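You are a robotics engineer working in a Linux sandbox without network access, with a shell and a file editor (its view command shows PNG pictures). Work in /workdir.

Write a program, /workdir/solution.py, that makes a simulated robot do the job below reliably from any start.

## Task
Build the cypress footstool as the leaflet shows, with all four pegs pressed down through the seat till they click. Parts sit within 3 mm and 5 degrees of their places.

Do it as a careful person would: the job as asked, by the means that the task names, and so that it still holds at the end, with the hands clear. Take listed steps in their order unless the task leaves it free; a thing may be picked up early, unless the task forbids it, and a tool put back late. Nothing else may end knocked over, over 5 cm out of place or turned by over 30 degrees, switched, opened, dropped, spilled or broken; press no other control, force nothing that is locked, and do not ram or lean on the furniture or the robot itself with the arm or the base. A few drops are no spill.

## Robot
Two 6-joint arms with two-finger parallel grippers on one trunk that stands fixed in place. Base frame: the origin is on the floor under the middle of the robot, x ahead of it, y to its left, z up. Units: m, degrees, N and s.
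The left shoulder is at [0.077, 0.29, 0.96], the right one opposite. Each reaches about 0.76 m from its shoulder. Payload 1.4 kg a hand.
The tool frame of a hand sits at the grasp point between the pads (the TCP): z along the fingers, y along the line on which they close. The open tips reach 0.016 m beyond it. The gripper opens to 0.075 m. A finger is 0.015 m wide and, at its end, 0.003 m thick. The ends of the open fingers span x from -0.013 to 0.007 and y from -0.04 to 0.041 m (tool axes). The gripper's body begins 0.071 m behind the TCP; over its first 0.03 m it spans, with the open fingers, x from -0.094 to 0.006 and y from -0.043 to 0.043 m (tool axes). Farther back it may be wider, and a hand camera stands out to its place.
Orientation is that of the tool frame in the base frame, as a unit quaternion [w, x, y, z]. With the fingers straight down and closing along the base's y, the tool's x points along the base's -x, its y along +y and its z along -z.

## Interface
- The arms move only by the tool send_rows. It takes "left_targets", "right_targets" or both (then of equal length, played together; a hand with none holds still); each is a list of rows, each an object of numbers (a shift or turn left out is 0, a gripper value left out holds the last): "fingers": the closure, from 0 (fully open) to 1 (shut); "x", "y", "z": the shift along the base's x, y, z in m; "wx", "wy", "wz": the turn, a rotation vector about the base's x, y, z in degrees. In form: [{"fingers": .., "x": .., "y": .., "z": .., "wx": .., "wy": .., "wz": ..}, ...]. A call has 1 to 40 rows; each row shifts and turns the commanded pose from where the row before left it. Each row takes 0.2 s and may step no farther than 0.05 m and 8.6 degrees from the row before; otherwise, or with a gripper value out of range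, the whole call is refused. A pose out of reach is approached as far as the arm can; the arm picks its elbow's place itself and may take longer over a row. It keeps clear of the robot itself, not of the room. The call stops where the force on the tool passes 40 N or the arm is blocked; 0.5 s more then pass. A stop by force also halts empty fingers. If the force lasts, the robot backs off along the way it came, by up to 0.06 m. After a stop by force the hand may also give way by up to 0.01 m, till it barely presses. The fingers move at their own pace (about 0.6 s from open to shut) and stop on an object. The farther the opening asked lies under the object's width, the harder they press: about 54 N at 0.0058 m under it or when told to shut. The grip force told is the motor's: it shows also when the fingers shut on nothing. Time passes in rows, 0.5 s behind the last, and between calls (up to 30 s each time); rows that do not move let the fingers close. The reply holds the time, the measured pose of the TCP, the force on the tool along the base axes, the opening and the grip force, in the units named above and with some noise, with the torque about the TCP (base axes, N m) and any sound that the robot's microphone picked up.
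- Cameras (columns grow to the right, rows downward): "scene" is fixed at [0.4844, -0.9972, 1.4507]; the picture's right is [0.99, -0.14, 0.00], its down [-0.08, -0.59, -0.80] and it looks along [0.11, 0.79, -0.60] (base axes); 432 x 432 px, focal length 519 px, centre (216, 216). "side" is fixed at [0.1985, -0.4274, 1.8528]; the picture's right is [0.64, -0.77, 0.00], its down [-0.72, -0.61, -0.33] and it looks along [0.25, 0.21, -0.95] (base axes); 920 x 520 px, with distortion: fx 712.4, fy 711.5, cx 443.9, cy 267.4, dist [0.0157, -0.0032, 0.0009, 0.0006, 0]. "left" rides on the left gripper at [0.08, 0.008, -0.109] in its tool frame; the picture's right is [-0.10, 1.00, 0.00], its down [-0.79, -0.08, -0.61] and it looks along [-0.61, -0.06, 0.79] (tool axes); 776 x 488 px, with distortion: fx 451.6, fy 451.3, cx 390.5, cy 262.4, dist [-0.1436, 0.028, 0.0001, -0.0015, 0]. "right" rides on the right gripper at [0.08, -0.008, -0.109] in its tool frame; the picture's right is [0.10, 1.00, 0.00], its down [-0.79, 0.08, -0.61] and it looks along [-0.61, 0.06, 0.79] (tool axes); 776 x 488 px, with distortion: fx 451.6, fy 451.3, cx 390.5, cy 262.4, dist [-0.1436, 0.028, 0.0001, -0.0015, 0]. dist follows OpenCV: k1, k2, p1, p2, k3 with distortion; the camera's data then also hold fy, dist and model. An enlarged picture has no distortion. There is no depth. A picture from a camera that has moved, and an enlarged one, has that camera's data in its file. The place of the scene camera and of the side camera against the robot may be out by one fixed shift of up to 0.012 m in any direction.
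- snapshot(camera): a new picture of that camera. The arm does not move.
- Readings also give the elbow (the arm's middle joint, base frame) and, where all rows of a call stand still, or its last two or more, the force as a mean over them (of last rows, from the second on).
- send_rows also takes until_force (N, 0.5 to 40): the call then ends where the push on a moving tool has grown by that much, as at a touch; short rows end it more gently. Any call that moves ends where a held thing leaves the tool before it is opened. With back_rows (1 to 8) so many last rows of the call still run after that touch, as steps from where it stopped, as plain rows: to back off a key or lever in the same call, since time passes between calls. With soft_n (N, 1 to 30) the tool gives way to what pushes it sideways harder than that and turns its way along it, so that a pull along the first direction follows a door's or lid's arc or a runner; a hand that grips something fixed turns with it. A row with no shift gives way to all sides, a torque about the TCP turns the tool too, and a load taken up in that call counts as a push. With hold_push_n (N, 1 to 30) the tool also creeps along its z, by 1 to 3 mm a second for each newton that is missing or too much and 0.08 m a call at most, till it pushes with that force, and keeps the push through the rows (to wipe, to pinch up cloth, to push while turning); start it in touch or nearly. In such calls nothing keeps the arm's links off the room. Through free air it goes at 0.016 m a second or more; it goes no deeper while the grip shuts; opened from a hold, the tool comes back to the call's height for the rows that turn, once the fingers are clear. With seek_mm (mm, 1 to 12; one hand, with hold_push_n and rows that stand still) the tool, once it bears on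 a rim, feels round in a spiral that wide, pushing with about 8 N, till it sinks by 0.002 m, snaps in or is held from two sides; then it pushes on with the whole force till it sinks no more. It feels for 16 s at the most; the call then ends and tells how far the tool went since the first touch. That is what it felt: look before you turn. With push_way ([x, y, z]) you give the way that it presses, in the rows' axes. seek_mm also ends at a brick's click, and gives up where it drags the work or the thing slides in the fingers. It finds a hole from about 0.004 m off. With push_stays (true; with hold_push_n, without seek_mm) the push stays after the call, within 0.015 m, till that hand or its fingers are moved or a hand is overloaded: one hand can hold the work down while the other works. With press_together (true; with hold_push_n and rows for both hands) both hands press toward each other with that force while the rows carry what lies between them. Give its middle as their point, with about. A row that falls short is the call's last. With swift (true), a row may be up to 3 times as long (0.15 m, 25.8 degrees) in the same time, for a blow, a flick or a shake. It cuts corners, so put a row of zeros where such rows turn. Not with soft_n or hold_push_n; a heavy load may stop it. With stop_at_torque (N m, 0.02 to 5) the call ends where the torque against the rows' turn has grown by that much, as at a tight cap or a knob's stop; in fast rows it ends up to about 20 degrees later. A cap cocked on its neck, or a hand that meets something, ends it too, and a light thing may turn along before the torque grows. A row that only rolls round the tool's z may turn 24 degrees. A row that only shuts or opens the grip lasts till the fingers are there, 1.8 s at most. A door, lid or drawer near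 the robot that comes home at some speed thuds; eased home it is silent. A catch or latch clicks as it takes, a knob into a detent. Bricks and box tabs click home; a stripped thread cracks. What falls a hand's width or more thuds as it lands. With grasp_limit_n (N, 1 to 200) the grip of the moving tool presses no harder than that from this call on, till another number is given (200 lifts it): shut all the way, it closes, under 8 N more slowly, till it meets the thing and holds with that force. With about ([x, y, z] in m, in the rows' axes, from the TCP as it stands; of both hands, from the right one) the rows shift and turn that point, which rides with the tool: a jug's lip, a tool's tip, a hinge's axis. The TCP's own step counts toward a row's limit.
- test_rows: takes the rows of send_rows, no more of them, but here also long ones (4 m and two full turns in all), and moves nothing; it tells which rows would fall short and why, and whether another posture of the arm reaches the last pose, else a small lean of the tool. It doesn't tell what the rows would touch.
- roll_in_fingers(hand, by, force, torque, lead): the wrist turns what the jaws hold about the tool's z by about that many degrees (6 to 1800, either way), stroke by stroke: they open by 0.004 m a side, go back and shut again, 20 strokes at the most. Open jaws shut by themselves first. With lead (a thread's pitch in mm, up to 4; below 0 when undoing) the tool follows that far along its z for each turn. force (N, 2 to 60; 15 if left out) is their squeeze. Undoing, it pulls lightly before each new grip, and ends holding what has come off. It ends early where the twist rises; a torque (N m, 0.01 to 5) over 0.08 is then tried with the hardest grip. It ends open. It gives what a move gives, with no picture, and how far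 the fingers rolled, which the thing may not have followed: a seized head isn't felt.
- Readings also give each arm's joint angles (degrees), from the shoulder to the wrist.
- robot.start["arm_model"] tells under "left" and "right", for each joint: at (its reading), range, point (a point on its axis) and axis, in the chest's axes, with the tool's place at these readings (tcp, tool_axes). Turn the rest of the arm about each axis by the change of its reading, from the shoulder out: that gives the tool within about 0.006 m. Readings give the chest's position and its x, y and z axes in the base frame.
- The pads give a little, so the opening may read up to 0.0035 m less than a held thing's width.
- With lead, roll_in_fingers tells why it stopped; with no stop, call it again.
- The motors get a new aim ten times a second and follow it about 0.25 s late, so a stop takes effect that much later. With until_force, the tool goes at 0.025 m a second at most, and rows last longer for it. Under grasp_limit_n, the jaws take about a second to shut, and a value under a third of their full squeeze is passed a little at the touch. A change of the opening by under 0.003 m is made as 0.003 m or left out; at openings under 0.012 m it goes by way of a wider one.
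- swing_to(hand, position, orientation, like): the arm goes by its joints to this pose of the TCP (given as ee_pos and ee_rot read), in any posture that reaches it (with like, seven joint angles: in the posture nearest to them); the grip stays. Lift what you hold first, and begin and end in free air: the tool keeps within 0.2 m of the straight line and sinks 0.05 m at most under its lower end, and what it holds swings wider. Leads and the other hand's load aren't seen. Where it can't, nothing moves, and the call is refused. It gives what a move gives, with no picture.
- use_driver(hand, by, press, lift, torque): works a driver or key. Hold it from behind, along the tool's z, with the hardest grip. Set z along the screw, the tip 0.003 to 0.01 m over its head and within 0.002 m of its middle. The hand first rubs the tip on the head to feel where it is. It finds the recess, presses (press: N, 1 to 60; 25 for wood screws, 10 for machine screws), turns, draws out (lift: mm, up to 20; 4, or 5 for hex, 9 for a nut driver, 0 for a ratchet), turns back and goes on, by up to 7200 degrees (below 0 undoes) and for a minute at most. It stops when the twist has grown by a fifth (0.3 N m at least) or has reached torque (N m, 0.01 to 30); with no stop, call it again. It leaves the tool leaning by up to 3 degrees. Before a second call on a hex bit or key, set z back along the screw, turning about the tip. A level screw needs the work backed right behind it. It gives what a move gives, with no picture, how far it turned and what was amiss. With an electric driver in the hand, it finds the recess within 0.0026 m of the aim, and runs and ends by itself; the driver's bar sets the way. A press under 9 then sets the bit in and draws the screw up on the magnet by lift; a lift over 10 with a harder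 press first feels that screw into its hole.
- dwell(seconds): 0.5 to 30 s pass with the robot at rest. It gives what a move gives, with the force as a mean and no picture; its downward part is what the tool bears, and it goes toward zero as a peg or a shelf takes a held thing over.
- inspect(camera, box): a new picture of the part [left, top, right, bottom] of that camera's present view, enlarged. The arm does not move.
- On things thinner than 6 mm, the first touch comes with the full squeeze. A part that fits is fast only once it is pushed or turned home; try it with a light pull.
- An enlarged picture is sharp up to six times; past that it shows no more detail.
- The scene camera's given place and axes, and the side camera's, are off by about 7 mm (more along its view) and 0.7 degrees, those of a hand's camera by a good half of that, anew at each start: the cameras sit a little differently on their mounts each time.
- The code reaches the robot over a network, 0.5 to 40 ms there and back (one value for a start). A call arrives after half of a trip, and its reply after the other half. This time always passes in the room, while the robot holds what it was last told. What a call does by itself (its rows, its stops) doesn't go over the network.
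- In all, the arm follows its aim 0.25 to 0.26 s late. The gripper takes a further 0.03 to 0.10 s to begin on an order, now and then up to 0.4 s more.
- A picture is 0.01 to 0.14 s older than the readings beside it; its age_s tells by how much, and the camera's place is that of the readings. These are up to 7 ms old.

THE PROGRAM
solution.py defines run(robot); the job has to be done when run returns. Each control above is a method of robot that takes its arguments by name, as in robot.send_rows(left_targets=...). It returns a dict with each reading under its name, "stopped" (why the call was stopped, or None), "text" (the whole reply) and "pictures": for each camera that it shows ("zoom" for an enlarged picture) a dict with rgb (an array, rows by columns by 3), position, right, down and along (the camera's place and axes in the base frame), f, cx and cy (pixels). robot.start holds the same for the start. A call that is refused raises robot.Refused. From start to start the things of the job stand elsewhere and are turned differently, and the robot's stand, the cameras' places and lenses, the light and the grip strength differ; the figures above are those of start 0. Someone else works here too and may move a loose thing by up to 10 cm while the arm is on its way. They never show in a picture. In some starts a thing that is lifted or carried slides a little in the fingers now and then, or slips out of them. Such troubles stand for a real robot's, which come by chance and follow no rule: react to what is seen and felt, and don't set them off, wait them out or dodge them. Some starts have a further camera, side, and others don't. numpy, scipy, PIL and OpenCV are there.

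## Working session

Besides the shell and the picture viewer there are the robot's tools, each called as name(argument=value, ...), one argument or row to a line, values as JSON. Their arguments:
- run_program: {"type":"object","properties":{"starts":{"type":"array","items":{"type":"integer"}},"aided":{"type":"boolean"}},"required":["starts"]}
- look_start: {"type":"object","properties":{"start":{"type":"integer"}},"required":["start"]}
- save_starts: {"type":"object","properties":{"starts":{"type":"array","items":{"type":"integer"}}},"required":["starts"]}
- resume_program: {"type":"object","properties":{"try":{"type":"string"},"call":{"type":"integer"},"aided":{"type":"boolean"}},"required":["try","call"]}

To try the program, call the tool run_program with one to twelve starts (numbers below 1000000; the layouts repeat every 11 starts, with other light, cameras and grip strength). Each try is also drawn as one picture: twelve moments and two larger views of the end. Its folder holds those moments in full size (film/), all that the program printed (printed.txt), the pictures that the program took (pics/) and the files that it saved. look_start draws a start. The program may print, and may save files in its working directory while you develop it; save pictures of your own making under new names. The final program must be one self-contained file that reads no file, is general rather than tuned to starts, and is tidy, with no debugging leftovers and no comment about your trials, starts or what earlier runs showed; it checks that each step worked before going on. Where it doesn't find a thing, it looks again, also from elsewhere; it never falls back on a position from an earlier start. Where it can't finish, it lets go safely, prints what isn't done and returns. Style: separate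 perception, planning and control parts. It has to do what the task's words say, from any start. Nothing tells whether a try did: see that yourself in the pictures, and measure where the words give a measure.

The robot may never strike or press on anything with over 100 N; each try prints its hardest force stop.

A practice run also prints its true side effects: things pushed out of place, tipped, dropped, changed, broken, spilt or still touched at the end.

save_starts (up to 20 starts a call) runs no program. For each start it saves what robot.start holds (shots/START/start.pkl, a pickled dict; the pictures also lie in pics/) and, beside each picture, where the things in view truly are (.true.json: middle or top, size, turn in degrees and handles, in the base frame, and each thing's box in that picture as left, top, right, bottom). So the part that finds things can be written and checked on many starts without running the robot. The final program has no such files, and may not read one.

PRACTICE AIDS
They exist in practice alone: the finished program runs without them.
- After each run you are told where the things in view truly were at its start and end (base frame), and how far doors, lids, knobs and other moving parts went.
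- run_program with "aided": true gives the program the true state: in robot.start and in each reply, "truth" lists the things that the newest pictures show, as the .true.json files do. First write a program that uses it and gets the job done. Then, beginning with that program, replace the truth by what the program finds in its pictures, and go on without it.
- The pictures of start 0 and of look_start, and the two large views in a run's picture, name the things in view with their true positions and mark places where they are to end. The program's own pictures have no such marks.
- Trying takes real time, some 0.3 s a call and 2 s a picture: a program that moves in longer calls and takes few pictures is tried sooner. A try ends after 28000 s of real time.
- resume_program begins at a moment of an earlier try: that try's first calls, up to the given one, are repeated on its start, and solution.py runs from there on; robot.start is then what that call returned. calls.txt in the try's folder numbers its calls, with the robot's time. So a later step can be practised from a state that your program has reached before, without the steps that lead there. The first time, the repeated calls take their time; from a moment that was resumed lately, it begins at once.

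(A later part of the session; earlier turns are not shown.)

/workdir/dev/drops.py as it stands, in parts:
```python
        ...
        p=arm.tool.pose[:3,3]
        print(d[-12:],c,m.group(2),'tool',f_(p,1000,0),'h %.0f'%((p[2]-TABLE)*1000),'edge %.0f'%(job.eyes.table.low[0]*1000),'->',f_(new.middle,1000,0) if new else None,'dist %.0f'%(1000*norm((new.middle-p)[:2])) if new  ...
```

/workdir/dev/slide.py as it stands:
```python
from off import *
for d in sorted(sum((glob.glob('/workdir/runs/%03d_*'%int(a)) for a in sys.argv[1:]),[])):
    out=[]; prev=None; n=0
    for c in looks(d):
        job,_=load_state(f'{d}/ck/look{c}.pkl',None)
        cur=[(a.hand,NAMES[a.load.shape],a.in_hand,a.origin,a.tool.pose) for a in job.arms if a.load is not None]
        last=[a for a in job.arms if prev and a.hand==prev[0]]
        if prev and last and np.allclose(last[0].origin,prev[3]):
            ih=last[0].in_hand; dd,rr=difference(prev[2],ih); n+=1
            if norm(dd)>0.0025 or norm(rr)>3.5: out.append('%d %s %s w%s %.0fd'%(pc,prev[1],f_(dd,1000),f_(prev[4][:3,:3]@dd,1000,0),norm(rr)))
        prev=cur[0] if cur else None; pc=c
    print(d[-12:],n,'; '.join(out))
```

```bash
cd /workdir && python - <<'E'
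import re,glob
for f in sorted(glob.glob('runs/01*/log.txt')+glob.glob('runs/00[89]*/log.txt')):
    hold={'l':None,'r':None}
    for l in open(f):
        m=re.match(r'\s+(\d+) (\d+)s ([lr]) n(\d+) cmd\[(.*?)\] (\S+)d got\[(.*?)\] F\[(.*?)\] w(\S+) g(\S+)',l)
        if not m: continue
        h=m.group(3); w=float(m.group(9)); g=float(m.group(10))
        if hold[h] and g<35 and w<hold[h]+5 and w>1: print(f[5:17],l.strip()[:130],'was',hold[h])
        if g>35 and w>5: hold[h]=w
        elif w<1 or (hold[h] and w>hold[h]+5): hold[h]=None
E
cd dev; python slide.py 14 15
```

```text
015_start23/ 376 487s r n2 cmd[-0.1 -0.2 25.0] 0.0d got[-0.5 -0.8 22.2] F[-1 0 -1] w11.6 g0 was 10.5
015_start25/ 238 280s r n2 cmd[-0.0 0.0 25.1] 0.0d got[-0.6 -0.7 19.8] F[-2 0 0] w11.5 g1 was 10.4
015_start28/ 242 300s l n2 cmd[-0.1 -0.1 25.0] 0.0d got[-1.0 0.2 22.8] F[-0 -0 -1] w10.9 g0 was 10.2
/014_start10 14 
s/014_start2 24 164 rail [1.0 0.1 -2.5] w[-0 -2 2] 0d; 341 peg [-3.0 -0.1 2.1] w[0 1 -4] 0d
s/014_start4 25 
s/014_start8 8 
/015_start22 23 157 seat [1.4 0.3 2.4] w[-0 0 -3] 0d; 254 peg [-0.5 -0.1 -1.0] w[-1 -1 0] 4d
/015_start23 20 242 peg [-3.7 -0.0 1.9] w[-0 -1 -4] 1d
/015_start25 21 66 leg [1.0 0.2 -2.6] w[-2 0 2] 1d; 96 rail [-1.1 0.2 -3.0] w[-0 -0 3] 0d; 241 peg [-2.4 0.0 1.4] w[-0 -1 -3] 1d; 244 peg [-1.4 -0.2 2.1] w[-0 1 -2] 0d; 316 peg [-1.6 0.1 0.1] w[-0 -1 -1] 4d
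/015_start26 29 22 peg [-0.5 -0.0 4.2] w[0 0 -4] 1d; 43 peg [-3.2 0.1 5.9] w[2 6 -3] 1d; 302 peg [-2.6 -0.2 -0.7] w[-2 1 -1] 2d; 371 peg [-3.0 -0.1 1.7] w[-1 1 -3] 3d
/015_start27 11 
/015_start28 18 74 rail [-2.3 -0.2 -1.4] w[-0 2 2] 0d
/015_start29 22 123 seat [1.5 0.0 3.8] w[0 -1 -4] 1d; 135 seat [4.4 -0.2 5.9] w[-0 -1 -7] 0d; 422 peg [-4.7 0.1 2.3] w[-1 1 -5] 2d
/015_start31 17 101 rail [-2.0 0.0 -1.7] w[-0 2 2] 1d; 277 peg [-1.4 -0.1 2.1] w[-0 -0 -3] 1d; 342 peg [-4.5 0.2 2.6] w[-0 -1 -5] 1d
```

```bash
cd /workdir/dev && sed -i "s|'h %.0f'%((p\[2\]-TABLE)\*1000),|'h %.0f'%((p[2]-TABLE)*1000),'up',f_((arm.tool.pose@arm.in_hand)[2,:3],1,2),'g_tool',f_(-arm.tool.pose[2,:3],1,2),|" drops.py && python drops.py 14 15; for r in ../runs/01[45]_*; do echo $r $(grep "^= site" $r/log.txt | tail -1 | cut -c1-50); done; cat layouts.py | head -30; cat plan1.py
```

```text
/014_start10 112 rail tool [419 -285 815] h 75 up [-0.00 -0.00 1.00] g_tool [0.20 -0.00 0.98] edge 250 -> [424 -293 762] dist 10  fit_in br
s/014_start4 394 leg tool [505 -395 997] h 257 up [-0.00 -0.00 1.00] g_tool [0.38 0.00 0.92] edge 350 -> [618 -401 808] dist 114  recover w
/015_start22 184 peg tool [458 41 823] h 83 up [-0.47 0.55 0.69] g_tool [-0.15 0.56 0.82] edge 304 -> [450 45 746] dist 9  fit_in br
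/015_start23 52 peg tool [403 -40 837] h 97 up [-1.00 -0.09 -0.03] g_tool [0.28 -0.09 0.96] edge 302 -> [382 -16 747] dist 32  put_down 
/015_start27 260 peg tool [361 57 918] h 178 up [-0.88 -0.25 0.39] g_tool [0.35 -0.25 0.90] edge 288 -> [426 -39 887] dist 116  fit_in br
/015_start28 135 peg tool [403 255 800] h 60 up [-0.95 0.24 -0.20] g_tool [0.53 -0.24 0.81] edge 288 -> [397 255 746] dist 6  fit_in br
/015_start28 203 peg tool [354 170 916] h 176 up [-0.28 0.58 -0.76] g_tool [-0.34 -0.58 0.74] edge 288 -> [326 102 746] dist 74  fit_in br
/015_start28 243 peg tool [444 405 781] h 41 up [-1.00 0.00 0.01] g_tool [0.70 0.01 0.72] edge 288 -> [446 401 746] dist 4  fit_in br
/015_start28 315 peg tool [393 213 788] h 48 up [-1.00 0.05 0.03] g_tool [0.42 -0.03 0.91] edge 288 -> [374 166 746] dist 50  put_down 
/015_start29 224 peg tool [371 -109 976] h 236 up [-0.56 0.57 -0.60] g_tool [-0.03 -0.57 0.82] edge 287 -> [410 -21 746] dist 97  fit_in br
../runs/014_start10 = site [379.8 -149.2 740.0] y-0.1 t0.0 built 4 {0:
../runs/014_start2 = site [441.3 -26.4 740.0] y90.4 t0.0 built 4 {0,
../runs/014_start4 = site [439.9 -99.7 740.0] y90.2 t0.0 built 1 leg[
../runs/014_start8 = site [479.7 0.4 740.0] y105.3 t0.0 built 2 leg[0
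../runs/015_start22 = site [422.2 -248.0 740.0] y89.2 t0.0 built 4 {0
../runs/015_start23 = site [399.2 -99.6 740.0] y89.9 t0.0 built 4 {0,
../runs/015_start25 = site [380.5 -197.5 740.0] y90.3 t0.0 built 4 {0
../runs/015_start26 = site [503.8 -121.4 740.0] y120.8 t0.0 built 4 {
../runs/015_start27 = site [381.0 -124.8 740.0] y90.0 t0.0 built 4 {2:
../runs/015_start28 = site [420.4 -76.1 740.0] y105.3 t0.0 built 4 {0
../runs/015_start29 = site [380.5 -199.3 740.0] y89.6 t0.0 built 4 {0
../runs/015_start31 = site [378.2 -200.1 740.0] y90.2 t0.0 built 4 {0
from det1 import *
ims=[]
for i in range(11):
    S=pickle.load(open(f'shots/{i}/start.pkl','rb')); tr=truth(i)
    acc=None
    for c in ['scene','side']:
        p=S['pictures'][c]; v=View(p,Frame(camera_pose(p))); mask(v,S)
        L=LevelMap(v,TABLE,0.0025); im=L.read(v.rgb); im[~L.shown]=0
        acc=im if acc is None else np.where(L.shown[...,None],im,acc)
    im=np.ascontiguousarray(acc[::-1,::-1])
    def px(p): return (int((SEARCH_HIGH[1]-p[1])/0.0025),int((SEARCH_HIGH[0]-p[0])/0.0025))
    for s in (1,-1):
        for r in (0.45,0.6): cv2.circle(im,px((0.06,0.3*s)),int(r/0.0025),(0,255,255),1)
    for t in tr:
        T=upright(*t['centre'],t['yaw']); sx,sy,sz=t['size']
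        if 'peg' in t['name']: sy=0.04
        c=carry(T,[(a*sx/2,b*sy/2,0) for a,b in((1,1),(1,-1),(-1,-1),(-1,1))])
        cv2.polylines(im,[np.array([px(q) for q in c])],True,(255,0,255),1)
    ims.append(im)
    print(i,[(t['name'].split()[-1],t['centre'][:2],t['yaw']) for t in sorted(tr,key=lambda t:t['name'])])
mosaic(ims,3,'view/m1.png',range(11),1.0)
from off import *
SH={v:k for k,v in NAMES.items()}
def world_of(i):
    W=pickle.load(open(f'/workdir/dev/world{i}.pkl','rb')); lay={}
    for n,T in W['bodies']: lay[Body(SH[n],T)]=T
    if W['leaflet']: lay[Body(Shape(W['leaflet'][0]),W['leaflet'][1])]=W['leaflet'][1]
    S=pickle.load(open(f'/workdir/shots/{i}/start.pkl','rb')); arms=[Arm(h,S) for h in SIDES]
    for a,e in zip(arms,W['errors']): a.errors=e
    return lay,arms,Table(*W['table'])
def draw(lay,moves,site):
    im=np.full((300,560,3),255,np.uint8)
    def px(p): return (int((0.7-p[1])/0.0025),int((0.9-p[0])/0.0025))
    def poly(sh,T,c): cv2.polylines(im,[np.array([px(q) for q in footprints(sh,[T])[0]])],True,c,1)
    for b,T in lay.items(): poly(b.shape,T,(0,0,0))
    poly(STOOL,site,(0,160,0))
    cur=dict(lay)
    for m in moves:
        c=(255,0,0) if m.arm.hand=='left' else (0,0,255)
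        poly(m.body.shape,m.goal,c); cv2.arrowedLine(im,px(cur[m.body][:3,3]),px(m.goal[:3,3]),c,1,tipLength=0.05); cur[m.body]=m.goal
    return im
def describe(m):
    if isinstance(m,Drag): return '%s drag %.1f'%(m.arm.hand[0],m.cost)
    lean=math.degrees(math.asin(-(m.goal@m.grip.tool)[2,0]))
    return '%s %s%s(%d,%.1f)'%(m.arm.hand[0],NAMES[m.body.shape],'' if m.place is not None else '*' if m.goal[2,2]>0.9 or m.body.shape is PEG else '**',round(lean),m.cost)
if __name__=='__main__':
  ims=[]
  for i in (map(int,sys.argv[1:]) if len(sys.argv)>1 else range(11)):
    lay,arms,table=world_of(i); P=Planner(arms,table)
    of=lambda sh:[b for b in lay if b.shape is sh]
    parts=(of(LEG),of(RAIL)[0],of(SEAT)[0],of(PEG)); t0=time.time()
    try: site,order=P.choose_site(lay,parts)
    except NoPlan as e: print(i,e,time.time()-t0); continue
    t1=time.time()
    steps=[Step(l,[p]) for l,p in order if not is_at(lay[l],site@p,*LEG_FIT)]+[Step(parts[1],[RAIL_PLACE]),Step(parts[2],[SEAT_PLACE])]+[Step(p,HOLE_PLACES) for p in parts[3]]
    moves=list(P.plan(lay,site,steps))
    print(i,fmt(site)[:-10],'%.1f+%.1fs'%(t1-t0,time.time()-t1),len(moves),'%.1f'%sum(m.cost for m in moves),' '.join(map(describe,moves)))
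    ims.append(draw(lay,moves,site))
  mosaic(ims,3,'view/m%s.png'%os.environ.get('M','1'),range(len(ims)),1.0)
```

```bash
cd /workdir && cat src/d_fit.py
```

```text
# ======================================================================================
# Perception, first part: laying the parts' edges over pictures.
# ======================================================================================

GLARE = 0.2  # pixels by which bright faces usually spread over their edges
FEWEST_SAMPLES = 4
GRAZING = 0.33  # the sine of the lowest angle from which a lying peg shows its colour
PALM_SHADE = 0.085  # this near to a hand, a top face need not be bright


@dataclass
class Tie:
    """What is known beforehand: a frame's pose in a parent (None: the base), and its covariance along the base axes."""

    child: Frame
    expected: np.ndarray
    doubt: np.ndarray
    parent: Frame = None

    @cached_property
    def stiffness(self):
        return np.linalg.cholesky(np.linalg.inv(self.doubt)).T


def spread(metres, degrees, axes=np.eye(4)):
    """A covariance of shift and turn, from the spreads along the axes of a pose."""
    scaled = np.kron(np.eye(2), axes[:3, :3]) * np.r_[np.broadcast_to(metres, 3), np.radians(np.broadcast_to(degrees, 3))]
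    return scaled @ scaled.T


def camera_pose(picture):
    axes = np.array([picture["right"], picture["down"], picture["along"]], float).T
    return pose(Rotation.from_matrix(axes).as_matrix(), picture["position"])


class View:
    """A picture without distortion, from a camera that is mounted on a frame."""

    def __init__(self, picture, frame, mount=None):
        self.frame, self.mount = frame, np.eye(4) if mount is None else mount
        self.f = float(picture["f"])
        self.centre = np.array([picture["cx"], picture["cy"]], float) - 0.5
        rgb = np.ascontiguousarray(picture["rgb"])
        valid = np.ones(rgb.shape[:2], np.uint8)
        if picture.get("dist") is not None:
            rgb, valid = self._undistort(picture, rgb, valid)
        self.rgb = rgb
        self.grey = rgb.astype(np.float32).mean(2)
        self.usable = cv2.erode(valid, np.ones((7, 7), np.uint8), borderValue=0)
        self.glare = GLARE
        self.palms = []

    def _undistort(self, picture, rgb, valid):
        size, dist = np.array(rgb.shape[1::-1]), np.array(picture["dist"], float)
        lens = np.array([[self.f, 0, self.centre[0]], [0, picture["fy"], self.centre[1]], [0, 0, 1]])
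        border = size // 10 if dist[0] < -0.05 else 0 * size
        self.centre = self.centre + border
        ideal = np.array([[self.f, 0, self.centre[0]], [0, self.f, self.centre[1]], [0, 0, 1]])
        maps = cv2.initUndistortRectifyMap(lens, dist, None, ideal, (size + 2 * border).tolist(), cv2.CV_32FC1)
        return cv2.remap(rgb, *maps, cv2.INTER_CUBIC, borderMode=cv2.BORDER_REPLICATE), cv2.remap(valid, *maps, cv2.INTER_NEAREST)

    @property
    def pose(self):
        return self.frame.pose @ self.mount

    def project(self, points):
        """Pixels and depths of points in the base frame."""
        local = carry(inverse(self.pose), points)
        return local[..., :2] / np.maximum(local[..., 2:], 1e-3) * self.f + self.centre, local[..., 2]

    def rays(self, pixels):
        flat = (np.asarray(pixels, float) - self.centre) / self.f
        return unit(np.concatenate([flat, np.ones_like(flat[..., :1])], -1)) @ self.pose[:3, :3].T

    def on_level(self, pixels, height):
        """Where the rays of these pixels meet a level plane."""
        rays, eye = self.rays(pixels), self.pose[:3, 3]
        return eye + rays * (height - eye[2]) / np.minimum(rays[..., 2:], -1e-3)

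    def shows(self, pixels):
        u, v = np.rint(pixels).clip(-1, 1e4).astype(int).T
        high, wide = self.usable.shape
        return (u >= 0) & (v >= 0) & (u < wide) & (v < high) & (self.usable[v.clip(0, high - 1), u.clip(0, wide - 1)] > 0)

    def cover(self, corners, margin):
        """Rules out the pixels behind a convex lump, widened by margin (m)."""
        local = carry(inverse(self.pose), corners)
        front, back = local[local[:, 2] >= 0.01], local[local[:, 2] < 0.01]
        if len(front) == 0:
            return
        cuts = [a + (b - a) * (a[2] - 0.01) / (a[2] - b[2]) for a in front for b in back]
        local = np.vstack([front] + cuts)
        ring = np.array([(math.cos(a), math.sin(a), 0) for a in np.arange(8) * np.pi / 4]) * margin
        local = (local[:, None] + ring).reshape(-1, 3)
        pixels = (local[:, :2] / local[:, 2:] * self.f + self.centre).clip(-2e4, 2e4)
        cv2.fillConvexPoly(self.usable, cv2.convexHull(np.rint(pixels).astype(np.int32)), 0)

    @cached_property
    def red(self):
        red, green, _ = cv2.split(cv2.GaussianBlur(self.rgb.astype(np.float32), (0, 0), 0.6))
        return np.maximum(400 * (red - green) / (red + green + 25), 0)

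    @cached_property
    def grey_edges(self):
        return self._edge_maps(self.grey + 25)

    @cached_property
    def red_edges(self):
        return self._edge_maps(cv2.GaussianBlur(self.red, (0, 0), 1.2) + 30)

    def _edge_maps(self, image):
        """For 16 directions, how clearly the image rises that way nearby, at a third of its size."""
        level = np.log(cv2.GaussianBlur(image, (0, 0), 1.2))
        du, dv = cv2.Sobel(level, cv2.CV_32F, 1, 0) / 8, cv2.Sobel(level, cv2.CV_32F, 0, 1) / 8
        size = np.hypot(du, dv) + 1e-6
        strength = np.clip((size - 0.01) / 0.04, 0, 1) * self.usable
        maps = []
        for angle in np.arange(16) * np.pi / 8:
            agreement = np.clip(((du * math.cos(angle) + dv * math.sin(angle)) / size - 0.85) / 0.1, 0, 1)
            maps.append(cv2.GaussianBlur(cv2.dilate(strength * agreement, np.ones((3, 3))), (0, 0), 1.5)[1::3, 1::3])
        return np.array(maps)


@dataclass
class Sighting:
    """The edge samples of one body that one view should show, and where the picture has them."""

    view: View
    body: Body
    points: np.ndarray
    pixels: np.ndarray
    normals: np.ndarray
    lengthwise: np.ndarray  # which samples would stay on their edge if the body slid along its longest side
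    bright_side: np.ndarray
    weights: np.ndarray
    coarseness: float  # pixels within which an edge counts as met
    found: np.ndarray = None
    rising: np.ndarray = None
    scale: float = 1.0

    def errors(self):
        pixels, _ = self.view.project(carry(self.body.pose, self.points))
        return ((self.found - pixels) * self.normals).sum(1) + self.view.glare * self.glaring

    def met(self):
        return (self.rising != 0) & (np.abs(self.errors()) < self.coarseness)

    @property
    def glaring(self):
        return self.rising * (self.body.shape.channel == "grey")


def box_crossings(body, eye, points, margin=0.0):
    """Where the lines from the eye (0) through the points (1) enter and leave the body's boxes."""
    back = inverse(body.pose)
    eye, points = carry(back, eye), carry(back, points)
    ways = points - eye
    ways = np.where(np.abs(ways) < 1e-9, 1e-9, ways)[:, None]
    first = (body.shape.boxes[:, 0] - margin - eye) / ways
    second = (body.shape.boxes[:, 1] + margin - eye) / ways
    return np.minimum(first, second).max(2), np.maximum(first, second).min(2)


def may_overlap(eye, *pair):
    ways = [body.middle - eye for body in pair]
    sizes = [math.degrees(math.asin(min(1.0, body.shape.radius / norm(way)))) for body, way in zip(pair, ways)]
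    return angle_between(*ways) < sum(sizes)


def sight(view, body, others=()):
    """Predicts which of a body's edge samples the view shows, and on which side of each the picture is brighter."""
    shape, rotation, eye = body.shape, body.pose[:3, :3], view.pose[:3, 3]
    if shape is PEG and abs(rotation[2, 2]) < 0.5 and unit(eye - body.middle)[2] < GRAZING:
        return None
    if isinstance(shape, Board):
        own, tangents, inward = shape.points, shape.tangents, None
    else:
        own, tangents, inward = shape.outline(carry(inverse(body.pose), eye))
    points = carry(body.pose, own)
    pixels, depths = view.project(points)
    index = np.flatnonzero((depths > 0.02) & view.shows(pixels))
    if len(index) < FEWEST_SAMPLES:
        return None
    own, points, pixels = own[index], points[index], pixels[index]
    along = view.project(points + tangents[index] @ rotation.T * 0.001)[0] - pixels
    normals = unit(along[:, ::-1] * [-1, 1])
    if inward is None:
        keep, bright_side, crease = board_faces(view, body, index, points, pixels, normals)
        for palm in view.palms:
            bright_side[np.linalg.norm(points - palm, axis=1) < PALM_SHADE] = 0
    else:
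        bright_side = np.sign(((view.project(points + inward[index] @ rotation.T * 0.1)[0] - pixels) * normals).sum(1))
        keep = crease = np.ones(len(index), bool)
    weights = np.minimum(1, np.linalg.norm(along, axis=1) * SAMPLE_STEP * 1000 / 6)
    for other in others:
        if other is not body and may_overlap(eye, body, other):
            enter, leave = box_crossings(other, eye, points, 0.001)
            crossed = (enter < leave) & (leave > 0)
            keep = keep & ~(crossed & (enter < 1)).any(1)
            bright_side[crossed.any(1) & ~crease] = 0
            weights[crossed.any(1) & ~crease] *= other.shape.plainness
    if keep.sum() < FEWEST_SAMPLES:
        return None
    coarseness = max(0.9, shape.fidelity * view.f / np.median(depths[index]))
    lengthwise = np.abs(tangents[index, shape.high[:2].argmax()]) > 0.9
    return Sighting(view, body, *(column[keep] for column in (own, pixels, normals, lengthwise, bright_side, weights)), coarseness)


def board_faces(view, body, index, points, pixels, normals):
    """Which samples are in plain sight, on which side they have a top face, and which show both their faces."""
    rotation, eye = body.pose[:3, :3], view.pose[:3, 3]
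    faces = body.shape.normals[index] @ rotation.T
    across = view.project(points[:, None] + body.shape.across[index] @ rotation.T * 0.1)[0] - pixels[:, None]
    widths = (across * normals[:, None]).sum(2) * 10
    shown = ((faces * (eye - points)[:, None]).sum(2) > 0) & (np.abs(widths) > 0.7)
    enter, leave = box_crossings(body, eye, points)
    buried = (np.minimum(leave, 1) - enter).max(1, initial=0) * np.linalg.norm(points - eye, axis=1) > 0.004
    keep = shown.any(1) & ~(shown & (np.abs(widths) < 3)).any(1) & ~buried
    return keep, (np.sign(widths) * (shown & (faces[..., 2] > 0.8))).sum(1), shown.all(1)


def sample(image, pixels):
    """Reads an image at a table of pixel places."""
    pixels = pixels.astype(np.float32)
    return cv2.remap(image, pixels[..., 0], pixels[..., 1], cv2.INTER_LINEAR, borderMode=cv2.BORDER_REPLICATE)


def find_edges(sighting, reach):
    """Looks up to reach pixels to both sides of each sample for the picture's edge."""
    step = max(0.5, reach / 12)
    half = int(reach / step) + 4
    offsets = np.arange(-half, half + 1) * step
    normals = sighting.normals
    line = sighting.pixels[:, None] + offsets[:, None] * normals[:, None]
    sideways = (normals[:, ::-1] * [1, -1])[:, None]
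    image = getattr(sighting.view, sighting.body.shape.channel)
    profile = sum(sample(image, line + k * sideways) for k in (-1.2, 0, 1.2)) / 3
    taps = [0.25, 0.45, 0.3] if step < 0.8 else [0.7, 0.3, 0.0]
    size = profile.shape[1]
    pairs = [(profile[:, 3 + k:size - 3 + k], profile[:, 3 - k:size - 3 - k]) for k in (1, 2, 3)]
    slope = sum(tap * (ahead - behind) for tap, (ahead, behind) in zip(taps, pairs))
    side = sighting.bright_side[:, None]
    height = np.where(side == 0, np.abs(slope), side * slope)
    contrast = height[:, 1:-1] / (profile[:, 4:-4] + 40)
    peak = (height[:, 1:-1] >= height[:, :-2]) & (height[:, 1:-1] > height[:, 2:]) & (contrast > sighting.body.shape.faintest)
    score = np.where(peak, np.minimum(contrast, 0.3) * np.exp(-(offsets[4:-4] / reach) ** 2), 0)
    rows, best = np.arange(len(score)), score.argmax(1)
    left, middle, right = (height[rows, best + k] for k in range(3))
    fine = np.clip(0.5 * (left - right) / np.minimum(left - 2 * middle + right, -1e-6), -0.5, 0.5)
    sighting.found = sighting.pixels + (offsets[4 + best] + fine * step)[:, None] * normals
    sighting.rising = np.sign(slope[rows, best + 1]) * ((score[rows, best] > 0) & sighting.view.shows(sighting.found))
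    return sighting


class Fit:
    """Adjusts the tied frames until the bodies' edges lie on those of the views."""

    def __init__(self, views, ties, solids=()):
        self.views, self.ties, self.solids = views, ties, solids
        self.slots = {bond.child: slice(6 * k, 6 * k + 6) for k, bond in enumerate(ties)}
        self.size = 6 * len(ties) + len(views)
        self.sightings = {}
        self.step()

    def predict(self, views, bodies):
        sightings = [sight(view, body, self.solids) for view in views for body in bodies]
        return [s for s in sightings if s is not None]

    def chosen(self, views=None, bodies=None):
        return [s for s in self.sightings.values() if s.view in (views or self.views) and (bodies is None or s.body in bodies)]

    def drop(self, views, bodies):
        for s in self.chosen(views, bodies):
            del self.sightings[s.view, s.body]

    def refine(self, views, bodies, reaches):
        for reach in reaches:
            self.drop(views, bodies)
            fresh = [find_edges(s, reach * max(1.0, s.coarseness / 1.2)) for s in self.predict(views, bodies)]
            self.sightings.update({(s.view, s.body): s for s in fresh})
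            for share in (0.5, 0.25, 0.2):
                for s in fresh:
                    s.scale = max(reach * share, 0.6 * s.coarseness)
                self.step()
        return self

    def align(self, view, bodies, tries=4):
        """Brings these bodies' outline onto the view's edges, searching as far as it may be off."""
        self.drop([view], bodies)
        self.step()
        sightings = self.predict([view], bodies)
        if not sightings:
            return
        slopes = np.vstack([self._edge_slopes(s) for s in sightings])
        reach = min(80.0, 3 * math.sqrt(np.percentile((slopes @ self.covariance * slopes).sum(1), 90)))
        if reach < 4:
            self.refine([view], bodies, (5, 3))
            return
        start, outcomes = self.state(), []
        for warp in likely_warps(view, sightings, reach + 6, tries) or [np.copy]:
            self.restore(start)
            for s in sightings:
                s.found, s.rising, s.scale = warp(s.pixels), np.ones(len(s.points)), 15.0
                self.sightings[view, s.body] = s
            self.step()
            self.step()
            self.refine([view], bodies, (10, 5, 3) if reach > 12 else (5, 3))
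            outcomes.append((self.merit(), self.state()))
            if self.support([view], bodies)[0] > 0.8:
                break
        self.restore(max(outcomes, key=lambda outcome: outcome[0])[1])

    def state(self):
        return [frame.pose for frame in self.slots], [view.glare for view in self.views], dict(self.sightings), self.covariance

    def restore(self, state):
        poses, glares, sightings, self.covariance = state
        self.sightings = dict(sightings)
        for frame, where in zip(self.slots, poses):
            frame.pose = where
        for view, glare in zip(self.views, glares):
            view.glare = glare

    def support(self, views=None, bodies=None, ends_only=False):
        """The share of the expected edge samples that lie on an edge of the picture, and the number expected."""
        counted = [(s.weights * ~(s.lengthwise & ends_only), s.met()) for s in self.chosen(views, bodies)]
        expected = sum(weights.sum() for weights, _ in counted)
        return sum(weights[met].sum() for weights, met in counted) / max(expected, 1e-9), expected

    def merit(self):
        share, expected = self.support()
        return expected * share ** 2 - 0.5 * sum(norm(self._tie_terms(bond)[0]) ** 2 for bond in self.ties)

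    def doubt(self, frame):
        return self.covariance[self.slots[frame], self.slots[frame]]

    def _tie_terms(self, bond):
        wanted = bond.expected if bond.parent is None else bond.parent.pose @ bond.expected
        step, spin = difference(wanted, bond.child.pose)
        slopes = np.zeros((6, self.size))
        slopes[:, self.slots[bond.child]] = bond.stiffness
        if bond.parent in self.slots:
            slopes[:, self.slots[bond.parent]] = -bond.stiffness @ lever(wanted[:3, 3] - bond.parent.pose[:3, 3])
        return -bond.stiffness @ np.r_[step, np.radians(spin)], slopes

    def _edge_slopes(self, s):
        view, eye = s.view, s.view.pose
        points = carry(s.body.pose, s.points)
        local = carry(inverse(eye), points)
        depth = np.maximum(local[:, 2:], 0.01)
        way = np.c_[s.normals, -(s.normals * local[:, :2] / depth).sum(1)] @ eye[:3, :3].T * view.f / depth
        slopes = np.zeros((len(points), self.size))
        for frame, sign in ((s.body, 1), (view.frame, -1)):
            if frame in self.slots:
                slopes[:, self.slots[frame]] += sign * np.c_[way, np.cross(points - frame.pose[:3, 3], way)]
        return slopes

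    def _edge_terms(self, s):
        slopes, errors = self._edge_slopes(s), s.errors()
        slopes[:, 6 * len(self.ties) + self.views.index(s.view)] = -s.glaring
        trust = np.sqrt(s.weights * np.abs(s.rising)) / (1 + (errors / (1.5 * s.scale)) ** 2) / max(s.scale, 0.7)
        return errors * trust, slopes * trust[:, None]

    def step(self):
        terms = [self._tie_terms(bond) for bond in self.ties] + [self._edge_terms(s) for s in self.sightings.values()]
        glares = np.eye(self.size)[6 * len(self.ties):] / 0.12
        terms.append((np.array([(GLARE - view.glare) / 0.12 for view in self.views]), glares))
        errors, slopes = np.concatenate([term[0] for term in terms]), np.vstack([term[1] for term in terms])
        self.covariance = np.linalg.inv(slopes.T @ slopes)
        change = self.covariance @ (slopes.T @ errors)
        for frame, slot in self.slots.items():
            step, spin = change[slot][:3], change[slot][3:]
            frame.pose = pose(cv2.Rodrigues(spin)[0] @ frame.pose[:3, :3], frame.pose[:3, 3] + step)
        for view, more in zip(self.views, change[6 * len(self.ties):]):
            view.glare += more


def lever(arm):
    """How a frame's small shift and turn move and turn a point at this arm from its origin."""
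    return np.block([[np.eye(3), -skew(arm)], [np.zeros((3, 3)), np.eye(3)]])


def likely_warps(view, sightings, reach, count):
    """The shifts, turns and scalings of the predicted outline that meet the most edges in the picture."""
    sightings = [s for s in sightings if s.body.shape.channel == "grey"] or sightings
    pixels, normals, sides = (np.concatenate([getattr(s, name) for s in sightings]) for name in ("pixels", "normals", "bright_side"))
    chosen = np.unique(np.linspace(0, len(pixels) - 1, 160).astype(int))
    pixels, normals, sides = pixels[chosen], normals[chosen], sides[chosen]
    span, centre = int(reach / 3) + 1, pixels.mean(0)
    maps = getattr(view, sightings[0].body.shape.channel + "_edges")
    maps = np.pad(maps, ((0, 0), (span, span), (span, span)), constant_values=0.2)
    windows = np.lib.stride_tricks.sliding_window_view(maps, (2 * span + 1, 2 * span + 1), axis=(1, 2))
    nearness = np.add.outer(*[np.linspace(-1, 1, 2 * span + 1) ** 2] * 2)
    share = min(1.0, reach / 40)
    found = []
    for degrees in np.array([0, -2.5, 2.5, -5, 5]) * share:
        for scale in 1 + np.array([0, -0.04, 0.04]) * share:
            matrix = scale * turn(Z, degrees)[:2, :2]
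            u, v = np.rint(((pixels - centre) @ matrix.T + centre - 1) / 3).astype(int).T
            u, v = u.clip(0, windows.shape[2] - 1), v.clip(0, windows.shape[1] - 1)
            way = np.rint((np.arctan2(normals[:, 1], normals[:, 0]) + math.radians(degrees)) * 8 / np.pi).astype(int)
            ahead, behind = windows[way % 16, v, u], windows[(way + 8) % 16, v, u]
            score = np.maximum(ahead * (sides >= 0)[:, None, None], behind * (sides <= 0)[:, None, None]).mean(0)
            score = (score - 0.03 * nearness).astype(np.float32)
            for dv, du in np.argwhere((score == cv2.dilate(score, np.ones((5, 5)))) & (score > 0.6 * score.max())):
                found.append((score[dv, du], matrix, 3.0 * (np.array([du, dv]) - span)))
    best = []
    for _, matrix, offset in sorted(found, key=lambda entry: -entry[0]):
        if len(best) < count and all(norm(offset - other) > 7 for _, other in best):
            best.append((matrix, offset))
    return [lambda p, matrix=matrix, offset=offset: (p - centre) @ matrix.T + centre + offset for matrix, offset in best]
```

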